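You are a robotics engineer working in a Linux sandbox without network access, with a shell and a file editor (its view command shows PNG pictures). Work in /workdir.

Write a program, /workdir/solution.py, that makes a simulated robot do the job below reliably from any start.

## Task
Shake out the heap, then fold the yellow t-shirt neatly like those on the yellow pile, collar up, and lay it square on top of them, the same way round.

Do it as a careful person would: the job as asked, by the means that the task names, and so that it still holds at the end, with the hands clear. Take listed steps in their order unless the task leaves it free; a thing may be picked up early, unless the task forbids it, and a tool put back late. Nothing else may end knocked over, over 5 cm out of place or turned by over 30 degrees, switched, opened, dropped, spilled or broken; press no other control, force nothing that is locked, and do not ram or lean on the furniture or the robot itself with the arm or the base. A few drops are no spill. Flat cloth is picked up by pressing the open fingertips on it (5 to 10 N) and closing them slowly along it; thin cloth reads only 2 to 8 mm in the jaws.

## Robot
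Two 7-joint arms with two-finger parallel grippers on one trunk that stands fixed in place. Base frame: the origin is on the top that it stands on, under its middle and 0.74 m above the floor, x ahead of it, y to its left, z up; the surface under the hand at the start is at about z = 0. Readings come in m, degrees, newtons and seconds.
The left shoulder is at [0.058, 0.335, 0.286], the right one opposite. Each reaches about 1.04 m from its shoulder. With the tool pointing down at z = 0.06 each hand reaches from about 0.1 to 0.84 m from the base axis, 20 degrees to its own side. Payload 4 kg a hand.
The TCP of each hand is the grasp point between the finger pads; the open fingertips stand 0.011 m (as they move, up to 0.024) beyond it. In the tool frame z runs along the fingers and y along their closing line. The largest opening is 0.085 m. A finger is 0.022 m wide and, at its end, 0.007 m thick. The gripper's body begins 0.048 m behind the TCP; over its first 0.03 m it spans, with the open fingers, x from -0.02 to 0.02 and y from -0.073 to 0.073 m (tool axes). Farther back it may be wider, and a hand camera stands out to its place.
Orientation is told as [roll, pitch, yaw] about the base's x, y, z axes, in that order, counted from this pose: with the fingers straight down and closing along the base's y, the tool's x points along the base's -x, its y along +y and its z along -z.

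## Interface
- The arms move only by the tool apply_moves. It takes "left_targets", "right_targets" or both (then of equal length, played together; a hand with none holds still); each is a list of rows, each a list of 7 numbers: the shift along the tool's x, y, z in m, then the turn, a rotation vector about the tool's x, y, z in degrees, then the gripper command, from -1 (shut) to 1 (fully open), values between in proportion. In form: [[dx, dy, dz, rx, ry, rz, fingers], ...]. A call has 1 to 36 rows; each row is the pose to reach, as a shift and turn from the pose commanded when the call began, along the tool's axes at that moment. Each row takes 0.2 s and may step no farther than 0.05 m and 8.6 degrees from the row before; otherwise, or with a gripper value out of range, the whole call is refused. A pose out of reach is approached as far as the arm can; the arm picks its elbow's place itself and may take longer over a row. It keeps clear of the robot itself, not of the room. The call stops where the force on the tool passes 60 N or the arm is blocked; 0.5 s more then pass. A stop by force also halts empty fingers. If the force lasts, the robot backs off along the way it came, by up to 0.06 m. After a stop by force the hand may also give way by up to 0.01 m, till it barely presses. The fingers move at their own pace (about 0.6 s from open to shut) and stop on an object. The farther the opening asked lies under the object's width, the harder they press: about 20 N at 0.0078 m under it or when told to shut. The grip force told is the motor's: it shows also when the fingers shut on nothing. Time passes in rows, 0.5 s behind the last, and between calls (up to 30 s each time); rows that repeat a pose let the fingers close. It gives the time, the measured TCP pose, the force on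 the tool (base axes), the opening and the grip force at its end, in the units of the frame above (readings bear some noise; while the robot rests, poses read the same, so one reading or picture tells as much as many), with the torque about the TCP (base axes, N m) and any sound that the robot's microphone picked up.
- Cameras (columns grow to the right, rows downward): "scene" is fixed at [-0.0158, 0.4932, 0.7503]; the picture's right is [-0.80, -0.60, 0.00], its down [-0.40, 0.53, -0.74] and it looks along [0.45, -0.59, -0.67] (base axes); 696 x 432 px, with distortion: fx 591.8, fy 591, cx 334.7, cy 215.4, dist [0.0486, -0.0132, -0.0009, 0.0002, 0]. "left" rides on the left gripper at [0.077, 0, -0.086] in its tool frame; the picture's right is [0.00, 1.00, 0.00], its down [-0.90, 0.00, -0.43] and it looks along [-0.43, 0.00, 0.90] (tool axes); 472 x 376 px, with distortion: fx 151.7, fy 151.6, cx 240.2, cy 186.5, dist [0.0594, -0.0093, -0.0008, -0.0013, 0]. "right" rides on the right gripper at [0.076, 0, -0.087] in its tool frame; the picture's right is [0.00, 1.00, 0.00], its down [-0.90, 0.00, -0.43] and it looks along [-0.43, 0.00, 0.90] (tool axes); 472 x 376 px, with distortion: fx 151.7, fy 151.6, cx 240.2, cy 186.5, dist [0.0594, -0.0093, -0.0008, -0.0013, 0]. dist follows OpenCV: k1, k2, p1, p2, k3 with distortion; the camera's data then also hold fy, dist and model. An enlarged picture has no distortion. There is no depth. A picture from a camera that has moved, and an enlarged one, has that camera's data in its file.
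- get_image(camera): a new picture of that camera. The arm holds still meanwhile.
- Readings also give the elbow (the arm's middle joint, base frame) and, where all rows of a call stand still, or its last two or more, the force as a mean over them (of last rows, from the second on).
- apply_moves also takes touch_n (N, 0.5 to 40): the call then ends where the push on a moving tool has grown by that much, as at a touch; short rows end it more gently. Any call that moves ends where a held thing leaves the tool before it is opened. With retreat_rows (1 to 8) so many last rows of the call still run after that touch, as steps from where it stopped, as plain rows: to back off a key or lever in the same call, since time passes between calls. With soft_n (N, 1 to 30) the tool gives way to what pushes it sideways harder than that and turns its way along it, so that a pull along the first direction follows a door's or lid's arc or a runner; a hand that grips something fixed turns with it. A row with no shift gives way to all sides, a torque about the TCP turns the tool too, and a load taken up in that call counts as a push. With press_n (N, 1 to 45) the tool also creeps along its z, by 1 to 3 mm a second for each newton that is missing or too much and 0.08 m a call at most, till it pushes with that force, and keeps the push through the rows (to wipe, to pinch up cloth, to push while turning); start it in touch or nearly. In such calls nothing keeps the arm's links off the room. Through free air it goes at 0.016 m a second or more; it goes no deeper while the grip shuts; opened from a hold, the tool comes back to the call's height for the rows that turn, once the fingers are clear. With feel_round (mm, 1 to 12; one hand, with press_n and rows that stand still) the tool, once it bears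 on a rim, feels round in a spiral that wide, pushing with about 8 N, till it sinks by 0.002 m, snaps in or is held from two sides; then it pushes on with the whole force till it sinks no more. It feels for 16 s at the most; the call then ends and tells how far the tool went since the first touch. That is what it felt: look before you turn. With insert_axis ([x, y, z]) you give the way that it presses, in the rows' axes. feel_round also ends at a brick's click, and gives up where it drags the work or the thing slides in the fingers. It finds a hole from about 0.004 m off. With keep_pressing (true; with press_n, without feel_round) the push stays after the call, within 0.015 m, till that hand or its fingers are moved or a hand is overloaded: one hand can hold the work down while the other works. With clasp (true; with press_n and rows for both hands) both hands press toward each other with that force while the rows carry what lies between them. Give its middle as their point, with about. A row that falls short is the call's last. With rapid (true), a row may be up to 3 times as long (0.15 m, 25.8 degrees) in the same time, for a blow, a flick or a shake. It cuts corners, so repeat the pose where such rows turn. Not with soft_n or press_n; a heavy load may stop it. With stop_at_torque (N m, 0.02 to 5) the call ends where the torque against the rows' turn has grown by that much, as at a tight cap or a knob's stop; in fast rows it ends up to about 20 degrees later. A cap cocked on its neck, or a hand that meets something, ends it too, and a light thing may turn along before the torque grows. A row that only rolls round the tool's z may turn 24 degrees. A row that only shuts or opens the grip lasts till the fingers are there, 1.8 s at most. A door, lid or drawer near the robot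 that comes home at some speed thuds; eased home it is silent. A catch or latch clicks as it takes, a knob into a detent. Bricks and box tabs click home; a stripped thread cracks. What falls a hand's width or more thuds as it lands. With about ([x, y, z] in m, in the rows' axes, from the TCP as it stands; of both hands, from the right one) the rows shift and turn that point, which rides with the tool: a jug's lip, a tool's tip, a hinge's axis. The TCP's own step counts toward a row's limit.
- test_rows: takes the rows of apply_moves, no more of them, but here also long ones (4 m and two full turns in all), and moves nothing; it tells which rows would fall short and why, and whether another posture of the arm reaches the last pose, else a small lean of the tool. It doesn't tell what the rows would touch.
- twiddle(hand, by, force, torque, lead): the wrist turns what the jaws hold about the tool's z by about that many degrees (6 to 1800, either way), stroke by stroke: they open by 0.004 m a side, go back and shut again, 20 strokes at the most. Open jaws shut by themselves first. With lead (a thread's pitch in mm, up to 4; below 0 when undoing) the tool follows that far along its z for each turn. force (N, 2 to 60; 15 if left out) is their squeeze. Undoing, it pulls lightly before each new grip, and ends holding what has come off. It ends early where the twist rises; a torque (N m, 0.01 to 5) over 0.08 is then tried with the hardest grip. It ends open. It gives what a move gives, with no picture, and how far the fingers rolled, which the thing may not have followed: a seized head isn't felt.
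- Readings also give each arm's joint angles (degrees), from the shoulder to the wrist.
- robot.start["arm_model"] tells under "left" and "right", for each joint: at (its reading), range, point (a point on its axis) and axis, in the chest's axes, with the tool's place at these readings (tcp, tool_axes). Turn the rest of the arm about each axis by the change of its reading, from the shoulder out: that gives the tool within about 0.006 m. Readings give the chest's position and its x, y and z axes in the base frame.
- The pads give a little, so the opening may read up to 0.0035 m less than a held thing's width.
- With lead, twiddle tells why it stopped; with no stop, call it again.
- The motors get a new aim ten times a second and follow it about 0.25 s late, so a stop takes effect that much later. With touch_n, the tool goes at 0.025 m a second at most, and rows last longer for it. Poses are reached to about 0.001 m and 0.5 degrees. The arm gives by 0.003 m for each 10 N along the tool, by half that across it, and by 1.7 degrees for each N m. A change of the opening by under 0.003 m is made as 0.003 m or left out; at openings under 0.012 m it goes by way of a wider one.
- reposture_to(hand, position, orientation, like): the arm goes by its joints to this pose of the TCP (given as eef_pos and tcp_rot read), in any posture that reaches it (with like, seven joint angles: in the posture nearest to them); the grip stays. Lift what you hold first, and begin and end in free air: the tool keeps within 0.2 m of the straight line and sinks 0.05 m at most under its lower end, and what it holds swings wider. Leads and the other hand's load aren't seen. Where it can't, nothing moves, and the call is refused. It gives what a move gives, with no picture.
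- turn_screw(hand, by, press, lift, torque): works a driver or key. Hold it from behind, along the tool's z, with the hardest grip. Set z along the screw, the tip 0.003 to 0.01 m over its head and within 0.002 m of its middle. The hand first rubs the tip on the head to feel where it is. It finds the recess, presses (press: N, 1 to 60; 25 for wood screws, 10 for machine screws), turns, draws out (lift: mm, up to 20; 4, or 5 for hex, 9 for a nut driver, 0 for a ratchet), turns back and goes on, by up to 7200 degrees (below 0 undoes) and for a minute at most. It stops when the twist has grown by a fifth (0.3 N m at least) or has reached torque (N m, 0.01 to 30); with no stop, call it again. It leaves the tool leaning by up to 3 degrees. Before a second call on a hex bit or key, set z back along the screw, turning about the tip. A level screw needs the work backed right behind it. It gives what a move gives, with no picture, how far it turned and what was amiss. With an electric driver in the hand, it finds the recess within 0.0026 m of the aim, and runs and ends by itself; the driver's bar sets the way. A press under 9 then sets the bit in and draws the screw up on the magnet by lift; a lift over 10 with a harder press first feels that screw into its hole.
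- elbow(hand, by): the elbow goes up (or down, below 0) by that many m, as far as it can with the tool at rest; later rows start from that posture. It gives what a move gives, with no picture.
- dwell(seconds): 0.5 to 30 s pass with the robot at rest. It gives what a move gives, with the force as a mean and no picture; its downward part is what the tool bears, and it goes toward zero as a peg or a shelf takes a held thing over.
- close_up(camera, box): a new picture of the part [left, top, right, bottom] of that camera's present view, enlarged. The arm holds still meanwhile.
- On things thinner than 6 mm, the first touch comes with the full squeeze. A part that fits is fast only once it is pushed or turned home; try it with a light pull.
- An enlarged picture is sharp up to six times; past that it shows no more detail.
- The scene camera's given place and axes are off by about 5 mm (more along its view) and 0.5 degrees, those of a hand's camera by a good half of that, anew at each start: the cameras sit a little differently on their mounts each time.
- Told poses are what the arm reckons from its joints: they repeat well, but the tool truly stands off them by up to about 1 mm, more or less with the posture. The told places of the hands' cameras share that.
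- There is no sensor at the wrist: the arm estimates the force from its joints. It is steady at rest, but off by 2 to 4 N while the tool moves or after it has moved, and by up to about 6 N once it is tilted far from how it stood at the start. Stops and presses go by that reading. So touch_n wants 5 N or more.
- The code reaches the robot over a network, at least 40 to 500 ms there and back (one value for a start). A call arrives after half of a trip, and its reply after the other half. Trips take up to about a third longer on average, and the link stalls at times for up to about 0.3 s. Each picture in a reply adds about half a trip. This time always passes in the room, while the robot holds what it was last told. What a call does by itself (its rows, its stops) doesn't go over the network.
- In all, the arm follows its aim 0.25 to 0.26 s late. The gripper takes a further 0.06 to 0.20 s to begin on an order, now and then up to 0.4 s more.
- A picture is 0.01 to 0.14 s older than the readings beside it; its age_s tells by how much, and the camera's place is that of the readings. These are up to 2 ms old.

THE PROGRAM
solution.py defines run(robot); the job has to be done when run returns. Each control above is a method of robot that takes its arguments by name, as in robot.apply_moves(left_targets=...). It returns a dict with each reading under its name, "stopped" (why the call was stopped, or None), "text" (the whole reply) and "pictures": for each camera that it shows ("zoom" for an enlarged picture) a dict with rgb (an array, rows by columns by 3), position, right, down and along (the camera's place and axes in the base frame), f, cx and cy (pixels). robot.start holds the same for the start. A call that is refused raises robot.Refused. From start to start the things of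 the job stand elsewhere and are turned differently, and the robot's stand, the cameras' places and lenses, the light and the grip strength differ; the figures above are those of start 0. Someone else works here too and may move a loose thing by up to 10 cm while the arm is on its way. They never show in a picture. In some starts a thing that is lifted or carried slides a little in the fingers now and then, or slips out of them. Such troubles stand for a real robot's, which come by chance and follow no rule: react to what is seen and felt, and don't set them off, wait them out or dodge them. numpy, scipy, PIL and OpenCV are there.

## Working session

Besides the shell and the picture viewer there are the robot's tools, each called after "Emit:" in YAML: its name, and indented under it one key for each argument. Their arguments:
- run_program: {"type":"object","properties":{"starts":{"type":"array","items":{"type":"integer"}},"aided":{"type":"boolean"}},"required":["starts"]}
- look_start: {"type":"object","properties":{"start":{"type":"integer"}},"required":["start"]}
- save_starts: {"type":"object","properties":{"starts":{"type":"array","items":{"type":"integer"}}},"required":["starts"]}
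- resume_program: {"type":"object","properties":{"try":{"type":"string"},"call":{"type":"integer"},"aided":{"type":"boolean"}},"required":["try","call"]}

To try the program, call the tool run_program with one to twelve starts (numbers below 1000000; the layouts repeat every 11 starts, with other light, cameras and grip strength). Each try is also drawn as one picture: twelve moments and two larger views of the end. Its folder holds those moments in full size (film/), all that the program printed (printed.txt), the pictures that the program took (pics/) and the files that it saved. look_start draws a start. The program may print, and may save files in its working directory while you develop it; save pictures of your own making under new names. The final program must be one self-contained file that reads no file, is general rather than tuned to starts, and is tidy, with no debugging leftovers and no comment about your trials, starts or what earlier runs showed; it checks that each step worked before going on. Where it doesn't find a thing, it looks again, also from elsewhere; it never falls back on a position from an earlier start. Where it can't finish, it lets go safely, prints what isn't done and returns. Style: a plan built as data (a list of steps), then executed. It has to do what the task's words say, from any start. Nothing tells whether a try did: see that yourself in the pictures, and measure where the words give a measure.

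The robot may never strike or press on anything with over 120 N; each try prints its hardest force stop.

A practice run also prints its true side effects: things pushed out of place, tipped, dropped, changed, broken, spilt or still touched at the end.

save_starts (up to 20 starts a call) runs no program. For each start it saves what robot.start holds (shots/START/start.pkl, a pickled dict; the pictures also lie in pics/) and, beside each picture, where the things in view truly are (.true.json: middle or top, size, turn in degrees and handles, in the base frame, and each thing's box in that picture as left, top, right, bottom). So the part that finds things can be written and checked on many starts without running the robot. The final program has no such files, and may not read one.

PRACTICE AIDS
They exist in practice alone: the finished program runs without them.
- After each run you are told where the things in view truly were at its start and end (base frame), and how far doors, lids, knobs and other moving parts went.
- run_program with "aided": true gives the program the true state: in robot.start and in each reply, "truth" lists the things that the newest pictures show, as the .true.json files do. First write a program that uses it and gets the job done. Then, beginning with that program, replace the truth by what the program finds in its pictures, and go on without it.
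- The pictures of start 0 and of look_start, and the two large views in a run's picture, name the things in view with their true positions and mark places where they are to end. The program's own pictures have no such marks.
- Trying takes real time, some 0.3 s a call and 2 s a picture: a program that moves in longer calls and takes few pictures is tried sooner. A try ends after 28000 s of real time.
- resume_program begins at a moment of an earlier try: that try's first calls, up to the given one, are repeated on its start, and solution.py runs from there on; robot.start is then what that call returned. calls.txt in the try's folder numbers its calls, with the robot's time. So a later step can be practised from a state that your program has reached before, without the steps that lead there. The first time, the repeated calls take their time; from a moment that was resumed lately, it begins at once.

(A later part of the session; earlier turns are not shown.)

```bash
cd /workdir && ls && cat build.sh fk.sh dev_main.py hooks.py && wc -l src/*.py
```

```text
__pycache__
build.sh
core.py
dev.py
dev2.py
dev_main.py
e1.py
e2.py
e3.py
e4.py
e5.py
ed.py
fake.py
fake4.py
fin.py
fin2.py
fk.sh
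flips.py
fp.py
gap.py
geo.py
hemlaid.py
hf.py
hooks.py
kin.py
last.py
lg.py
old_survey.py
pics
pl.py
rig0.py
runs
shots
show.py
solution.py
src
start0
strip.py
sub.py
t_arm.py
t_cal.py
t_cr.py
t_edge.py
t_fc.py
t_gone.py
t_hc.py
t_ik.py
t_lay.py
t_map.py
t_neck.py
t_neck2.py
t_neck3.py
t_pz.py
t_st.py
t_tr.py
t_w.py
t_x.py
tmp
tools.py
var.py
wd.py
#!/bin/bash
cd /workdir && cat src/[a-z]_*.py > core.py
export OMP_NUM_THREADS=1 OPENBLAS_NUM_THREADS=1
python3 fake.py 0 1 2 3 4 5 > tmp/fa.txt 2>&1 & python3 fake.py 6 7 8 9 10 > tmp/fb.txt 2>&1; wait; cat tmp/fa.txt tmp/fb.txt | grep -E '^layout|strain ([3-9]|[0-9][0-9])|out of|Error' | cut -c1-160 | awk '!(s[$0]++)'
import sys; sys.path.insert(0,'/workdir')
import core, hooks, traceback
hooks.install(); hooks.LIMIT[0]=52*60
def run(robot):
    try: core.run(hooks.Spy(robot))
    except Exception as e: hooks.log(traceback.format_exc()); print('CRASH',repr(e)[:80])
"""development logging around core"""
import os,re,time,numpy as np,cv2,pickle
import core
START=int((re.findall(r'start(\d+)',os.getcwd()) or [0])[0])
T0=time.time(); LIMIT=[1e9]
def log(*a):
    with open('log.txt','a') as f: print(*a,file=f)
def R(v,n=3): return np.round(np.asarray(v,float),n).tolist()
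class Spy:
    def __init__(s,robot): s.r=robot; s.start=robot.start; s.Refused=robot.Refused; s.n=0; s.truth=None
    def __getattr__(s,name):
        def call(**kw):
            if time.time()-T0>LIMIT[0]: raise SystemError('dev time cap')
            t=time.time()
            try: a=getattr(s.r,name)(**kw); s.n+=1
            except s.Refused as e: log('! refused',name,str(e)[:200]); raise
            if 'left_eef_pos' in a:
                extra=[l for l in a['text'].split('\n') if not re.match(r'(time_s|left_|right_|chest|left joints|right joints|stops so)',l) and l]
                rows=len(kw.get('left_targets') or kw.get('right_targets') or [])
                log(f'  #{s.n}',name[:5],rows,{k:v for k,v in kw.items() if 'targets' not in k} or '',f"t{a['time_s']} ({time.time()-t:.0f}s)",extra or '',*[f"{h[0]} {R(a[h+'_eef_pos'])} F{[round(v) for v in a[h+'_wrist_force']]} w{a[h+'_gripper_width']} J{[round(v) for v in a[h+'_joint angles']]} e{a[h+'_elbow'][2]:.2f} |".replace(', ',',') for h in core.HANDS])
            for t in a.get('truth',[]):
                if t['name']=='yellow t-shirt' and name=='close_up': s.truth=t; log(f'  #{s.n} truth',t['own_corners'],t['neck'],t['lies_open'],t['top_z'])
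            return a
        return call
import functools
from core import *
STATE={'n':0,'outline':None,'marks':[],'label':''}
def draw():
    o=STATE['outline']
    if o is None: return
    g=o.grid; rgb,_=g.view(o.picture,STATE.get('z',0.005)); im=rgb[...,::-1].copy()
    px=lambda xy:tuple(int(round(v)) for v in g.index(np.asarray(xy)[:2])[::-1])
    for xy,col in STATE['marks']: cv2.circle(im,px(xy),3,col,1)
    c=np.round(g.index(o.centre)).astype(int); h=min(150,int(g.half/g.cell)); im=cv2.copyMakeBorder(im,h,h,h,h,0)[c[0]:c[0]+2*h,c[1]:c[1]+2*h]
    im=cv2.resize(np.ascontiguousarray(im[::-1,::-1]),(300,300),interpolation=cv2.INTER_CUBIC)
    t=f"{START}.{STATE['n']} {STATE['label']}"; cv2.putText(im,t,(2,14),0,0.5,(0,0,0),3); cv2.putText(im,t,(2,14),0,0.5,(255,255,255),1)
    cv2.imwrite(f"v{STATE['n']:02d}.png",im)
def fmt(v):
    if isinstance(v,Place): return f'P({R(v.centre)},{v.angle:.0f})'
    if isinstance(v,Haul): return 'Haul'+str(v.hands)+'->'+str(R(v.way(v.points,v.hands or (0,1)[:len(v.points)])[1][-1].points,2))
    if isinstance(v,np.ndarray): return str(R(v))
    if isinstance(v,(tuple,list)): return '('+','.join(map(fmt,v))+')'
    if isinstance(v,float): return f'{v:.3f}'
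    if isinstance(v,Outline): return f'O({R(v.centre)},{v.area:.4f},{v.whole})'
    return str(v)[:40]
def trace(owner,name,before=None,after=None,quiet=False):
    f=getattr(owner,name)
    @functools.wraps(f)
    def g(*a,**k):
        if before: before(*a,**k)
        if not quiet and isinstance(owner,type): log('>',name,*[fmt(v) for v in a[1:]],k or '')
        try: r=f(*a,**k)
        except Exception as e:
            if not getattr(e,'told',0): log('!',name,repr(e)); e.told=1; STATE['label']+=' !'+str(e)[:14]; draw()
            raise
        if after: after(r,*a,**k)
        if not quiet and r is not None: log('<',name,fmt(r))
        return r
    setattr(owner,name,g)
NAMES=np.repeat('far near bend+ bend- twist tw cross apartL apartR lean axis'.split(),[2,2,2,2,2,2,1,20,20,2,2]).tolist()+[f'{n}{h}{i}' for h in 'LR' for n,c in (('trunk',16),('floor',14),('clutter',16),('tall',16),('wall',16)) for i in range(c)]
def install():
    def looked(o,arms,target,radius,z,*a,**k):
        STATE.update(n=STATE['n']+1,outline=o,marks=[],label='',z=z); t=getattr(arms.robot,'truth',None)
        if t: STATE['marks']=[(p,(0,0,255)) for p in t['own_corners'][:2]]+[(p,(0,200,0)) for p in t['own_corners'][2:]]+[(t['neck'],(255,255,255))]
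        draw(); pickle.dump((o.picture,target,radius,z,t),open(f"o{STATE['n']:02d}.pkl",'wb'))
    def taking(arms,points,grip,hold):
        STATE['marks']+=[(p,(255,0,0)) for p in points]
        STATE['label']+=' '+('one' if len(points)==1 else 'tips' if grip.outward is None else 'edge')+f'{hold.cost:.0f}'; draw()
    fit=core.fit_path
    def fit2(aims,straining,stiffness=1.0):
        path,c=fit(aims,straining,stiffness)
        if stiffness==1.0:
            s=strain(path,straining.keywords['room']); k,i=np.unravel_index(s.argmax(),s.shape)
            if s.max()>1.5: log('  strain',round(s.max(),1),NAMES[i],i,'at',k,'of',len(path),R(path[k],2))
        return path,c
    core.fit_path=fit2
    def ran(steps,arms,path):
        if steps<len(path)-1:
            el,ang=arms.joints.along(arms.angles(),path); s=strain(path,arms.room,el)[steps+1]; i=s.argmax()
            log('  drift',steps,'of',len(path)-1,round(s.max(),1),NAMES[i],i,R(ang[steps+1],0))
    trace(Handler,'look',after=looked); trace(Handler,'take',before=taking); trace(Handler,'stretch'); trace(Arms,'clear_run',after=ran,quiet=True)
    trace(Outline,'rectangle')
    def part(r,arms,step):
        if r is None or not np.allclose(r,step[1]): log('  SAFE part',None if r is None else R(r,2))
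    trace(Arms,'safe_part',after=part,quiet=True)
    for n in ('check_hold',): trace(Handler,n,quiet=True)
    for n in ('follow','go','play'): trace(Arms,n,quiet=True)
    trace(Job,'put_down'); trace(Job,'take',quiet=True)
    for n in ('find_hem','face_of','as_folded','open_shirt','lies_flat','neckline_contrast','folded_to','faults_on_pile','crease_contrast'): trace(core,n)
    trace(Layout,'hem_lay'); trace(Layout,'turn'); trace(Layout,'finishing',quiet=True)
    def surveyed(r,job): pickle.dump((job.arms.room,job.pile,job.centre,job.layout),open('room.pkl','wb')); log('zone',fmt(job.layout.zone))
    trace(Job,'survey',after=surveyed,quiet=True)
    for i,st in enumerate(core.PLAN):
        def act(job,*a,st=st):
            log('== STEP',st.name,'t',job.arms.reading['time_s'])
            try: getattr(job,st.action.__name__)(*a)
            except Exception as e: log('!! STEP',st.name,repr(e)); print('!!',st.name[:12],str(e)[:60]); raise
        core.PLAN[i]=st._replace(action=act)
   74 src/a_base.py
  387 src/b_arms.py
  153 src/c_see.py
  113 src/d_room.py
  280 src/e_cloth.py
  210 src/f_haul.py
  117 src/g_layout.py
  150 src/h_handle.py
  277 src/i_job.py
 1761 total
```

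```bash
cd /workdir && cat src/a_base.py src/b_arms.py src/c_see.py
```

```text
"""Shake out a heaped t-shirt, fold it and lay it on the pile, collar up.

Lengths are in metres and angles in degrees, in the base frame. A hand's pose is
(x, y, z, yaw, lean x, lean y): where its closed fingertips are, how it is turned about the
vertical, and how far its fingers point away from straight down, toward x and y.
"""
import contextlib
import itertools
from collections import Counter, namedtuple
from functools import partial

import cv2
import numpy as np
from scipy import ndimage
from scipy.interpolate import interp1d
from scipy.linalg import block_diag
from scipy.optimize import least_squares
from scipy.spatial.transform import Rotation
from scipy.stats import theilslopes

HANDS = ("left", "right")
SIDES = np.array([1.0, -1.0])


class Trouble(Exception):
    """A step did not work."""


class Unseen(Trouble):
    """A thing is not where it was looked for."""


# ---------------------------------------------------------------- plane geometry

def vec(*values):
    return np.array(values, float)


def length(v):
    return np.linalg.norm(v, axis=-1)


def unit(v):
    return v / np.maximum(length(v), 1e-9)[..., None]


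def dot(a, b):
    return (a * b).sum(-1)


def across(v):
    """The vector turned a quarter turn to the left."""
    return np.stack([-v[..., 1], v[..., 0]], -1)


def bearing(v):
    return np.degrees(np.arctan2(v[..., 1], v[..., 0]))


def toward(angle):
    return np.stack([np.cos(np.radians(angle)), np.sin(np.radians(angle))], -1)


def wrapped(angle, about=0.0):
    return about + (angle - about + 180) % 360 - 180


def raised(xy, z):
    return np.concatenate([xy, np.broadcast_to(z, xy.shape[:-1])[..., None]], -1)


def excess(value):
    return np.maximum(value, 0.0)


# ---------------------------------------------------------------- the arms

SHOULDERS = vec((0.058, 0.335, 0.286), (0.058, -0.335, 0.286))
UPPER_ARM, FOREARM = 0.421, 0.314
FINGERTIP = 0.024                    # closed fingertips beyond the TCP
WRIST = 0.31 + FINGERTIP             # wrist centre behind the fingertips
WIDE_OPEN = 0.085
JOINT_ENDS = vec(165, 120, 60, 141, 150, 113, 165)   # beyond these an arm is about to wind up
# Balls that enclose a hand: x, y, z in tool axes from the fingertips, and radius.
HAND_BALLS = vec((0, 0.022, -0.014, 0.013), (0, -0.022, -0.014, 0.013),
                 (0, 0.034, -0.05, 0.018), (0, -0.034, -0.05, 0.018),
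                 (0, 0.044, -0.09, 0.024), (0, -0.044, -0.09, 0.024),
                 (0.072, 0, -0.125, 0.03), (0.055, 0, -0.21, 0.04), (0, 0, -0.135, 0.044),
                 (0, 0, -0.195, 0.047), (0, 0, -0.265, 0.047), (0, 0, -WRIST, 0.052))
FOREARM_BALLS, UPPER_ARM_BALLS = (0.25, 0.5, 0.75, 1), (0.2, 0.4, 0.6, 0.8)
RADII = np.r_[HAND_BALLS[:, 3], 0.045, 0.045, 0.045, 0.055, 0.05, 0.05, 0.05, 0.05]
SHY_RADII = RADII + 0.022 * (np.arange(len(RADII)) >= len(HAND_BALLS))   # toward the other arm
LOWER_ARM = slice(0, 16)
UP = vec(0, 0, 1)
# The robot's fixed parts as capsules (end, end, radius): two columns and the post.
TRUNK = [(vec(0.06, 0.33, 0), vec(0.06, 0.33, 0.29), 0.052),
         (vec(0.06, -0.33, 0), vec(0.06, -0.33, 0.29), 0.052),
         (vec(0, 0, 0), vec(0, 0, 0.03), 0.052),
         (vec(0.02, 0, 0.06), vec(-0.1, 0, 0.06), 0.04),
         (vec(0.01, 0, 0.07), vec(-0.19, 0, 0.92), 0.028)]

# How far a pose may stray from its aim at unit cost: in place, upward, in yaw, in lean across
# the closing line and in lean along it.
LOOSE = (0.15, 0.15, 120, 40, 40)
VIEWING = (0.03, 0.03, 120, 8, 8)
CARRYING = (0.001, 0.01, 30, 30, 30)
LAYING = (0.001, 0.005, 15, 15, 15)
PINCHING = (0.001, 0.001, 8, 7, 1.5)
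PLUCKING = (0.001, 0.001, 70, 20, 1.5)
FIXED = (1e-4, 1e-4, 0.05, 0.05, 0.05)

Aim = namedtuple("Aim", "pose slack")


def aim(xy, z, yaw, slack, lean=(0, 0)):
    return Aim(vec(*xy, z, yaw, *lean), slack)


def tool_axes(pose):
    """The tool's x, y and z axes as the rows of a matrix."""
    lean = np.radians(pose[..., 4:6])
    tilt = length(lean)[..., None]
    sine, versine = np.sinc(tilt / np.pi), np.sinc(tilt / (2 * np.pi)) ** 2 / 2
    level = toward(pose[..., 3])
    axes = []
    for axis in (-level, across(level)):
        share = dot(lean, axis)[..., None]
        axes.append(np.concatenate([axis - versine * share * lean, sine * share], -1))
    return np.stack(axes + [np.concatenate([lean * sine, -np.cos(tilt)], -1)], -2)


def natural_yaw(hand, xy):
    """The yaw at which the last joint is in the middle of its range."""
    return bearing(xy - SHOULDERS[hand, :2]) + 180


def crossing(left, right):
    """How far the line between the hands is turned from that which keeps each arm on its side."""
    middle = (left + right) / 2
    natural = unit(middle - SHOULDERS[1, :2]) - unit(middle - SHOULDERS[0, :2])
    return wrapped(bearing(left - right) - bearing(natural))


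def posture(poses, elbows):
    """Both arms, with the elbows toward given ways: enclosing balls, reach, and the wrist's
    bend, its margin against flipping over and its twist."""
    axes = tool_axes(poses)
    hand = poses[..., None, :3] + HAND_BALLS[:, :3] @ axes
    wrist = hand[..., -1, :]
    reach, out = length(wrist - SHOULDERS), unit(wrist - SHOULDERS)
    span = np.clip(reach, 0.15, UPPER_ARM + FOREARM - 0.005)[..., None]
    along = (span ** 2 + UPPER_ARM ** 2 - FOREARM ** 2) / (2 * span)
    aside = unit(elbows - out * dot(out, elbows)[..., None])
    elbow = SHOULDERS + out * along + aside * np.sqrt(excess(UPPER_ARM ** 2 - along ** 2))
    links = [wrist + (elbow - wrist) * part for part in FOREARM_BALLS]
    links += [elbow + (SHOULDERS - elbow) * part for part in UPPER_ARM_BALLS]
    forearm = unit(wrist - elbow)
    bend = np.degrees(np.arccos(np.clip(dot(forearm, axes[..., 2, :]), -1, 1)))
    hinge, plain = np.cross(forearm, axes[..., 2, :]), np.cross(aside, out)
    margin = np.degrees(np.arctan2(dot(hinge, plain), dot(forearm, axes[..., 2, :]))
                        + 0.6 * abs(dot(plain, axes[..., 2, :])))
    hinge = hinge * dot(hinge, plain)[..., None] + 0.05 * plain
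    twist = np.degrees(np.arctan2(dot(hinge, axes[..., 0, :]), -dot(hinge, axes[..., 1, :])))
    twist = wrapped(twist, poses[..., 3] - bearing(out) - 180)
    return np.concatenate([hand, np.stack(links, -2)], -2), reach, bend, margin, twist


def trunk_distance(points):
    gaps = []
    for start, end, radius in TRUNK:
        part = np.clip(dot(points - start, end - start) / dot(end - start, end - start), 0, 1)
        gaps.append(length(points - start - part[..., None] * (end - start)) - radius)
    return np.min(gaps, 0)


def crowding(balls, room, gap=0.018):
    """How much too near the arms are to the robot's fixed parts, the table and the room."""
    lower, radii = balls[..., LOWER_ARM, :], RADII[LOWER_ARM]
    terms = [excess(gap - trunk_distance(lower) + radii) / 0.005,
             excess(0.008 - lower[..., 2:, 2] + radii[2:]) / 0.004]
    return np.concatenate(terms + (room.crowding(lower, radii) if room else []), -1)


def strain(poses, room, elbows=UP, caution=0):
    """How far pairs of poses go beyond the arms' limits and clearances; about 1 is harmless."""
    balls, reach, bend, margin, twist = posture(poses, elbows)
    left, right = balls[..., 0, :, :], balls[..., 1, :, :]
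    squares = (dot(left, left)[..., None] + dot(right, right)[..., None, :]
               - 2 * left @ right.swapaxes(-1, -2))
    apart = np.sqrt(excess(squares)) - SHY_RADII[:, None] - SHY_RADII
    off_axis = length(balls[..., len(HAND_BALLS) - 1, :2] - SHOULDERS[:, :2])
    gap = 0.018 + 0.01 * caution
    terms = [excess(reach - 0.695 + 0.01 * caution) / 0.005, excess(0.285 - reach) / 0.006,
             excess(bend - 106 + 4 * caution) / 2.5, excess(27 - margin) / 5,
             excess(abs(twist) - 135 + 15 * caution) / 8, twist / 250,
             excess(abs(crossing(poses[..., 0, :2], poses[..., 1, :2])) - 105) / 6,
             excess(gap - apart.min(-1)) / 0.004, excess(gap - apart.min(-2)) / 0.004,
             excess(length(poses[..., 4:]) - 80) / 2, excess(0.15 + 0.04 * caution - off_axis) / 0.03,
             crowding(balls, room, gap)]
    return np.concatenate([term.reshape(poses.shape[:-2] + (-1,)) for term in terms], -1)


def descend(misfit, smooth, shift):
    """Lowers the squares of the misfits of a path's shifts, and their roughness, by damped steps."""
    def cost(trial):
        return (misfit(trial) ** 2).sum() + trial.ravel() @ smooth @ trial.ravel()

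    best, damping = cost(shift), 0.3
    for _ in range(40):
        now = misfit(shift)
        slope = (misfit(shift + 1e-3 * np.eye(12)[:, None]) - now).transpose(1, 0, 2) / 1e-3
        matrix = smooth + block_diag(*(slope @ slope.transpose(0, 2, 1)))
        gradient = (slope @ now[..., None]).ravel() + smooth @ shift.ravel()
        while damping < 1e4:
            change = np.linalg.solve(matrix + damping * np.eye(len(matrix)), -gradient)
            trial = shift + change.reshape(shift.shape) / max(1, abs(change).max() / 1.2)
            gain = best - cost(trial)
            if gain > 0:
                shift, best, damping = trial, best - gain, damping / 3
                break
            damping = damping * 5 + 0.05
        if gain < 0.002 * best + 0.01:
            break
    return shift, best


def fit_path(aims, straining, stiffness=1.0):
    """Poses as near to the aims (a list of pairs) as the strain allows, and what they cost."""
    wanted = np.array([[one.pose for one in pair] for pair in aims])
    place, rise, turn, sideways, along = np.array([[one.slack for one in pair] for pair in aims]).T.swapaxes(1, 2)
    scale = vec(0.04, 0.04, 0.04, 18, 14, 14)
    level_aim = toward(wanted[..., 3])

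    def poses_at(shift):
        return wanted + shift.reshape(shift.shape[:-1] + (2, 6)) * scale

    def misfit(shift):
        poses = poses_at(shift)
        off, level = poses - wanted, toward(poses[..., 3])
        return np.concatenate([
            off[..., 0] / place, off[..., 1] / place, off[..., 2] / np.where(off[..., 2] < 0, place, rise),
            off[..., 3] / turn,
            (dot(poses[..., 4:], level) - dot(wanted[..., 4:], level_aim)) / sideways,
            (dot(poses[..., 4:], across(level)) - dot(wanted[..., 4:], across(level_aim))) / along,
            straining(poses)], -1)

    steps = np.kron(np.diff(np.eye(len(aims)), axis=0), np.eye(12)) * stiffness
    upright = -wanted * (np.arange(6) > 3) * (along[..., None] > 5) / scale
    fits = []
    for start in (0 * upright, upright):
        fits.append(descend(misfit, steps.T @ steps, start.reshape(-1, 12)))
        if fits[-1][1] < 25:
            break
    shift, cost = min(fits, key=lambda fit: fit[1])
    return poses_at(shift), cost


def finer(path, parts):
    ticks = np.arange(len(path))
    return interp1d(ticks, path, axis=0)(np.linspace(0, ticks[-1], parts * ticks[-1] + 1))


class Joints:
    """Foresees where the elbows go: the arms follow the hands with the least joint motion."""

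    def __init__(self, start):
        self.at, self.points, self.axes, self.tcp, self.tool = (
            np.array([start["arm_model"][name][key] for name in HANDS])
            for key in ("at", "point", "axis", "tcp", "tool_axes"))
        self.chest = vec(*start["chest position"])

    def forward(self, angles):
        """The joints' points and axes, the TCP and the tool's axes, of both arms."""
        turns = (self.axes * (angles - self.at)[..., None]).reshape(-1, 3)
        turns = Rotation.from_rotvec(-turns, degrees=True).as_matrix().reshape(2, 7, 3, 3)
        turn, shift, points, axes = np.eye(3), self.chest, [], []
        for k in range(7):
            points.append(self.points[:, k, None] @ turn + shift)
            axes.append(self.axes[:, k, None] @ turn)
            turn = turns[:, k] @ turn
            shift = points[-1] - self.points[:, k, None] @ turn
        return np.hstack(points), np.hstack(axes), self.tcp[:, None] @ turn + shift, self.tool @ turn

    def along(self, angles, path):
        """The ways from shoulder to elbow and the joint angles at each pose of a path."""
        elbows, track = [], []
        for before, pose in zip(np.concatenate([path[:1], path]), path):
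            for part in (0.25, 0.5, 0.75, 1):
                points, axes, tcp, tool = self.forward(angles)
                goal = before + (pose - before) * part
                wanted = tool_axes(goal)
                error = np.c_[goal[:, :3] - FINGERTIP * wanted[:, 2] - tcp[:, 0],
                              np.cross(tool, wanted).sum(1) / 2]
                slopes = np.concatenate([np.cross(axes, tcp - points), axes], -1)
                push = np.linalg.solve(slopes.swapaxes(1, 2) @ slopes + 2e-4 * np.eye(6), error[..., None])
                angles = angles + np.degrees(slopes @ push)[..., 0]
                angles[:, 3] = np.maximum(angles[:, 3], 20)
            elbows.append(self.forward(angles)[0][:, 3] - SHOULDERS)
            track.append(angles)
        return np.array(elbows), np.array(track)


class Arms:
    """Moves the two hands along paths that keep clear of the robot and the room."""

    def __init__(self, robot):
        self.robot = robot
        self.reading = robot.start
        self.joints = Joints(robot.start)
        self.room = None
        self.opening = vec(*(self.width(hand) for hand in (0, 1)))

    def width(self, hand):
        return self.reading[HANDS[hand] + "_gripper_width"]

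    def force(self, hand):
        return vec(*self.reading[HANDS[hand] + "_wrist_force"])

    def angles(self):
        return np.array([self.reading[name + "_joint angles"] for name in HANDS], float)

    def poses(self):
        poses = np.zeros((2, 6))
        for hand, name in enumerate(HANDS):
            turn = Rotation.from_euler("xyz", self.reading[name + "_tcp_rot"], degrees=True)
            axes = (turn.as_matrix() * vec(-1, 1, -1)).T
            pose = poses[hand]
            pose[:3] = vec(*self.reading[name + "_eef_pos"]) + FINGERTIP * axes[2]
            pose[4:] = unit(axes[2, :2]) * np.degrees(np.arccos(np.clip(-axes[2, 2], -1, 1)))
            yaw = bearing(tool_axes(pose)[:2] @ axes[0] * vec(1, -1))
            twist = self.angles()[hand, 6] * (2 * hand - 1)
            pose[3] = wrapped(yaw, natural_yaw(hand, (pose[:3] - WRIST * axes[2])[:2]) + twist)
        return poses

    def play(self, poses, openings=None, hands=(0, 1), **options):
        """Runs through pairs of poses, one row each. Tells whether they were in reach."""
        poses = np.array(poses)
        openings = np.broadcast_to(self.opening if openings is None else openings, (len(poses), 2))
        while len(poses):
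            now = self.poses()
            turned = abs(poses[:, :, 3:] - now[:, 3:]).sum(-1).max(-1)
            count = max(1, min(36, np.argmax(np.append(turned, 999) > 170)))
            rows = {}
            for hand in hands:
                start, axes = tool_axes(now[hand]), tool_axes(poses[:count, hand])
                shift = poses[:count, hand, :3] - now[hand, :3] - FINGERTIP * (axes[:, 2] - start[2])
                turn = Rotation.from_matrix(start @ axes.transpose(0, 2, 1)).as_rotvec(degrees=True)
                fingers = np.clip(2 * openings[:count, hand] / WIDE_OPEN - 1, -1, 1)
                rows[HANDS[hand] + "_targets"] = np.c_[shift @ start.T, turn, fingers].tolist()
            self.reading = self.robot.apply_moves(**rows, **options)
            self.opening = openings[count - 1].copy()
            if "out of reach" in self.reading["text"] or "arm near" in str(self.reading["stopped"]):
                return False
            if self.reading["stopped"]:
                raise Trouble(str(self.reading["stopped"]))
            poses, openings = poses[count:], openings[count:]
        return True

    def follow(self, path, speed=1.0, opening=None, rest=0):
        """Goes through the poses of a path in even rows. Tells whether the hands arrived."""
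        now = self.poses()
        now[:, 3] = wrapped(now[:, 3], path[0, :, 3])
        path = np.concatenate([[now], path[1:]])
        steps = np.diff(path, axis=0)
        rows = np.maximum(length(steps[..., :3]) / (0.044 * speed), length(steps[..., 3:]) / 7.2)
        clock = np.r_[0, np.cumsum(rows.max(-1) + 1e-6)]
        ticks = np.linspace(0, clock[-1], int(np.ceil(clock[-1])) + 1)[1:]
        self.play(interp1d(clock, path, axis=0)(np.r_[ticks, [clock[-1]] * rest]), opening)
        off = self.poses() - path[-1]
        return length(off[:, :3]).max() < 0.01 and length(off[:, 4:]).max() < 6

    def plan(self, route, caution):
        """A path along a route of {hand: aim}; a hand without an aim only keeps out of the way.

        Also gives the stage that each pose leads to; None for both if there is no clear way.
        """
        last = [Aim(pose, FIXED) for pose in self.poses()]
        aims, stages = [last], [0]
        for number, stage in enumerate(route):
            goal = [stage.get(hand, Aim(last[hand].pose, LOOSE)) for hand in (0, 1)]
            steps = np.array([b.pose - a.pose for a, b in zip(last, goal)])
            count = int(max(length(steps[:, :3]).max() / 0.07, length(steps[:, 3:]).max() / 25)
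                        * (1 + caution / 2)) + 1
            for k in range(1, count):
                aims.append([Aim(a.pose + step * k / count, np.maximum(a.slack, b.slack))
                             for a, b, step in zip(last, goal, steps)])
            aims.append(goal)
            stages += [number] * count
            last = goal
        path, _ = fit_path(aims, partial(strain, room=self.room, caution=caution))
        strains = strain(finer(path, 3), self.room).max(-1)
        return (path, stages) if strains.max() < max(4, strains[0] + 1) else (None, None)

    def clear_run(self, path):
        """How many steps of a path the arms can take before a sinking elbow strains them."""
        elbows, angles = self.joints.along(self.angles(), path)
        strains = np.maximum(strain(path, self.room, elbows).max(-1),
                             2.5 + (abs(angles) - JOINT_ENDS).max((1, 2)) / 3)
        harmless = strains < np.maximum(strain(path, self.room).max(-1) + 1, 2.5)
        return np.argmin(np.append(harmless[1:], False))

    def safe_part(self, step):
        """The pose up to which a step can be taken before an elbow swings against something."""
        path = finer(step, 6)
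        balls = posture(path, self.joints.along(self.angles(), path)[0])[0]
        nearness = crowding(balls, self.room).max((1, 2))
        count = np.argmin(np.append(nearness[1:] < max(3.5, nearness[0]), False))
        return path[count] if count else None

    def walk(self, path, **options):
        """Follows a path, raising the elbows where needed. Tells whether the hands arrived."""
        while len(path) > 1:
            steps = self.clear_run(path)
            if steps < min(2, len(path) - 1) and self.raise_elbows():
                steps = self.clear_run(path)
            if not steps:
                pose, steps = self.safe_part(path[:2]), 1
                if pose is None:
                    return False
                if not np.allclose(pose, path[1]):
                    path = np.insert(path, 1, pose, axis=0)
            if not self.follow(path[:steps + 1], **options):
                return False
            path = path[steps:]
        return True

    def go(self, route, **options):
        """Follows a route; plans anew, with wider margins, where an arm falls short."""
        for caution in range(3):
            path, stages = self.plan(route, caution)
            if path is None:
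                continue
            if self.walk(path, **options):
                return
            reached = length(path[..., :3] - self.poses()[:, :3]).sum(-1).argmin()
            route = route[stages[min(reached + 1, len(path) - 1)]:]
            self.raise_elbows()
        raise Trouble("the arms found no way")

    def raise_elbows(self):
        """Tells whether an elbow was low enough to be raised."""
        highest = posture(self.poses(), UP)[0][:, LOWER_ARM.stop - 1, 2]
        gains = highest - [self.reading[name + "_elbow"][2] for name in HANDS]
        for hand in np.flatnonzero(gains > 0.006):
            self.reading = self.robot.elbow(hand=HANDS[hand], by=float(gains[hand]))
        return gains.max() > 0.006

    def untwist(self):
        """Brings arms whose joints have wound up back to their plain posture, high in free air."""
        for hand, name in enumerate(HANDS):
            angles, pose = self.angles()[hand], self.poses()[hand]
            if abs(angles[[2, 4]]).max() > 55 or angles[5] < 0:
                wrist = pose[:3] - WRIST * tool_axes(pose)[2]
                heading = natural_yaw(hand, wrist[:2]) - 180
                sense, twist = 2 * hand - 1, wrapped(pose[3] - heading - 180)
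                like = vec(heading * sense, 0, 0, angles[3], 0, 90, twist * sense)
                with contextlib.suppress(self.robot.Refused):
                    self.reading = self.robot.reposture_to(
                        hand=name, position=self.reading[name + "_eef_pos"],
                        orientation=self.reading[name + "_tcp_rot"], like=like.tolist())


# ---------------------------------------------------------------- pictures

def disc(radius):
    return cv2.getStructuringElement(cv2.MORPH_ELLIPSE, (2 * radius + 1,) * 2)


def morph(mask, operation, radius):
    return cv2.morphologyEx(mask.astype(np.uint8), operation, disc(radius)).astype(bool)


def blur(image, sigma):
    return cv2.GaussianBlur(image.astype(np.float32), (0, 0), sigma)


def pieces(mask, least):
    """The connected parts of a mask that have so many cells, the largest first."""
    labels, _ = ndimage.label(mask)
    sizes = np.bincount(labels.ravel())[1:]
    return [labels == k + 1 for k in np.argsort(-sizes) if sizes[k] >= least]


def project(picture, points):
    """Columns and rows of points in a hand's picture, and which of them it shows."""
    offset = points - picture["position"]
    depth = offset @ picture["along"]
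    x, y = (np.clip(offset @ picture[axis] / np.maximum(depth, 1e-3), -2, 2)
            for axis in ("right", "down"))
    past_fingers = (y < 0.12) | (abs(x) > 0.42 + 1.6 * y) | (abs(x) < 0.3) & (y < 0.55)
    shown = (depth > 0.01) & past_fingers
    if "dist" in picture:
        k1, k2, p1, p2, _ = picture["dist"]
        r2 = np.minimum(x * x + y * y, 4.5)
        gain = 1 + k1 * r2 + k2 * r2 * r2
        x, y = (x * gain + 2 * p1 * x * y + p2 * (r2 + 2 * x * x),
                y * gain + 2 * p2 * x * y + p1 * (r2 + 2 * y * y))
    column = picture["f"] * x + picture["cx"]
    row = picture.get("fy", picture["f"]) * y + picture["cy"]
    height, width = picture["rgb"].shape[:2]
    shown &= (column > 1) & (column < width - 2) & (row > 1) & (row < height - 2)
    return column.astype(np.float32), row.astype(np.float32), shown


def brightness(picture):
    return np.log(picture["rgb"].astype(np.float32) + 25).mean(-1)


def is_yellow(rgb):
    hue, saturation, value = cv2.split(cv2.cvtColor(rgb, cv2.COLOR_RGB2HSV))
    return (hue >= 15) & (hue <= 32) & (saturation > 120) & (value > 35)


class Place(namedtuple("Place", "centre angle")):
    """A frame on the table. For a shirt, its first axis points from the hem to the collar."""

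    def at(self, ahead, left=0.0):
        axis = toward(self.angle)
        return (self.centre + axis * np.asarray(ahead)[..., None]
                + across(axis) * np.asarray(left)[..., None])

    def local(self, xy):
        axis = toward(self.angle)
        return np.stack([dot(xy - self.centre, axis), dot(xy - self.centre, across(axis))], -1)


class Grid:
    """Square cells on the table, about the centre of a place."""

    def __init__(self, place, half, cell):
        self.place, self.half, self.cell = place, half, cell
        self.ticks = np.arange(-half, half + cell / 2, cell)
        self.xy = place.at(*np.meshgrid(self.ticks, self.ticks, indexing="ij"))

    def index(self, xy):
        return (self.place.local(xy) + self.half) / self.cell

    def sample(self, field, xy):
        index = np.moveaxis(self.index(xy), -1, 0)
        return ndimage.map_coordinates(field, index, output=float, order=1, mode="nearest")

    def view(self, picture, z=0.0, image=None):
        """A picture as it falls on the cells at a height, and which cells it shows."""
        column, row, shown = project(picture, raised(self.xy, z))
        image = picture["rgb"] if image is None else image
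        return cv2.remap(image, column, row, cv2.INTER_LINEAR), shown

    def clearance(self, mask):
        """The distance of each cell from the mask, below zero inside it."""
        if not mask.any():
            return np.full(mask.shape, 2 * self.half)
        return self.cell * (ndimage.distance_transform_edt(~mask)
                            - ndimage.distance_transform_edt(mask))


def camera_axes(picture):
    return vec(picture["right"], picture["down"], picture["along"])


def corrected(picture, error):
    """A picture with its camera shifted and turned (in radians) along its own axes."""
    axes = camera_axes(picture)
    right, down, along = Rotation.from_rotvec(error[3:]).as_matrix().T @ axes
    return dict(picture, position=picture["position"] + error[:3] @ axes, right=right, down=down, along=along)


def shared_corners(grid, pair):
    """The two rays, each in its camera's axes, to corners that two pictures show near the table."""
    images, both = [], True
    for picture in pair:
        light = brightness(picture)
        image, shown = grid.view(picture, 0.005, (light - blur(light, 8)) * 150 + 128)
        images.append(np.clip(image, 0, 255).astype(np.uint8))
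        both &= shown & (length(grid.xy - picture["position"][:2]) < 0.5)
    starts = cv2.goodFeaturesToTrack(images[0], 60, 0.08, 8, blockSize=7,
                                     mask=morph(both, cv2.MORPH_ERODE, 7).astype(np.uint8))
    if starts is None:
        return []
    ends = cv2.calcOpticalFlowPyrLK(*images, starts, None, winSize=(15, 15), maxLevel=1)[0]
    rays = []
    for cells in np.hstack([starts, ends]):
        patches = [cv2.getRectSubPix(image, (15, 15), tuple(cell)) for image, cell in zip(images, cells)]
        if length(cells[0] - cells[1]) < 12 and cv2.matchTemplate(*patches, cv2.TM_CCOEFF_NORMED) > 0.85:
            points = raised(grid.place.at(*(cells[:, ::-1] * grid.cell - grid.half).T), 0.005)
            rays.append([camera_axes(picture) @ unit(point - picture["position"])
                         for picture, point in zip(pair, points)])
    return rays


def mounting_errors(pictures):
    """How the hands' cameras sit off their told places, from pictures taken by the two in turn.

    These are the errors with which rays to the same corner come nearest to meeting.
    """
    grid, usual = Grid(Place(vec(0.2, 0), 0.0), 0.8, 0.003), np.repeat((0.003, 0.005), 3)
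    found = [(pair, rays) for pair in itertools.combinations(range(len(pictures)), 2)
             for rays in shared_corners(grid, [pictures[k] for k in pair])]
    if len(found) < 30:
        return np.zeros((2, 6))
    pairs, rays = map(np.array, zip(*found))
    axes = np.array([camera_axes(picture) for picture in pictures])[pairs]
    eyes = np.array([picture["position"] for picture in pictures])[pairs]

    def misses(errors, outlier):
        shift, turn = np.split((errors.reshape(2, 6) * usual)[pairs % 2], 2, -1)
        way, moved = np.einsum("...i,...ij->...j", [rays + np.cross(turn, rays), shift], axes)
        gaps = dot(unit(np.cross(way[:, 0], way[:, 1])), np.diff(eyes + moved, axis=1)[:, 0])
        return np.r_[gaps / 0.001 / np.hypot(1, gaps / outlier), errors]

    errors = np.zeros(12)
    for outlier in (0.004, 0.001):
        errors = least_squares(misses, errors, args=(outlier,)).x
    return errors.reshape(2, 6) * usual
```

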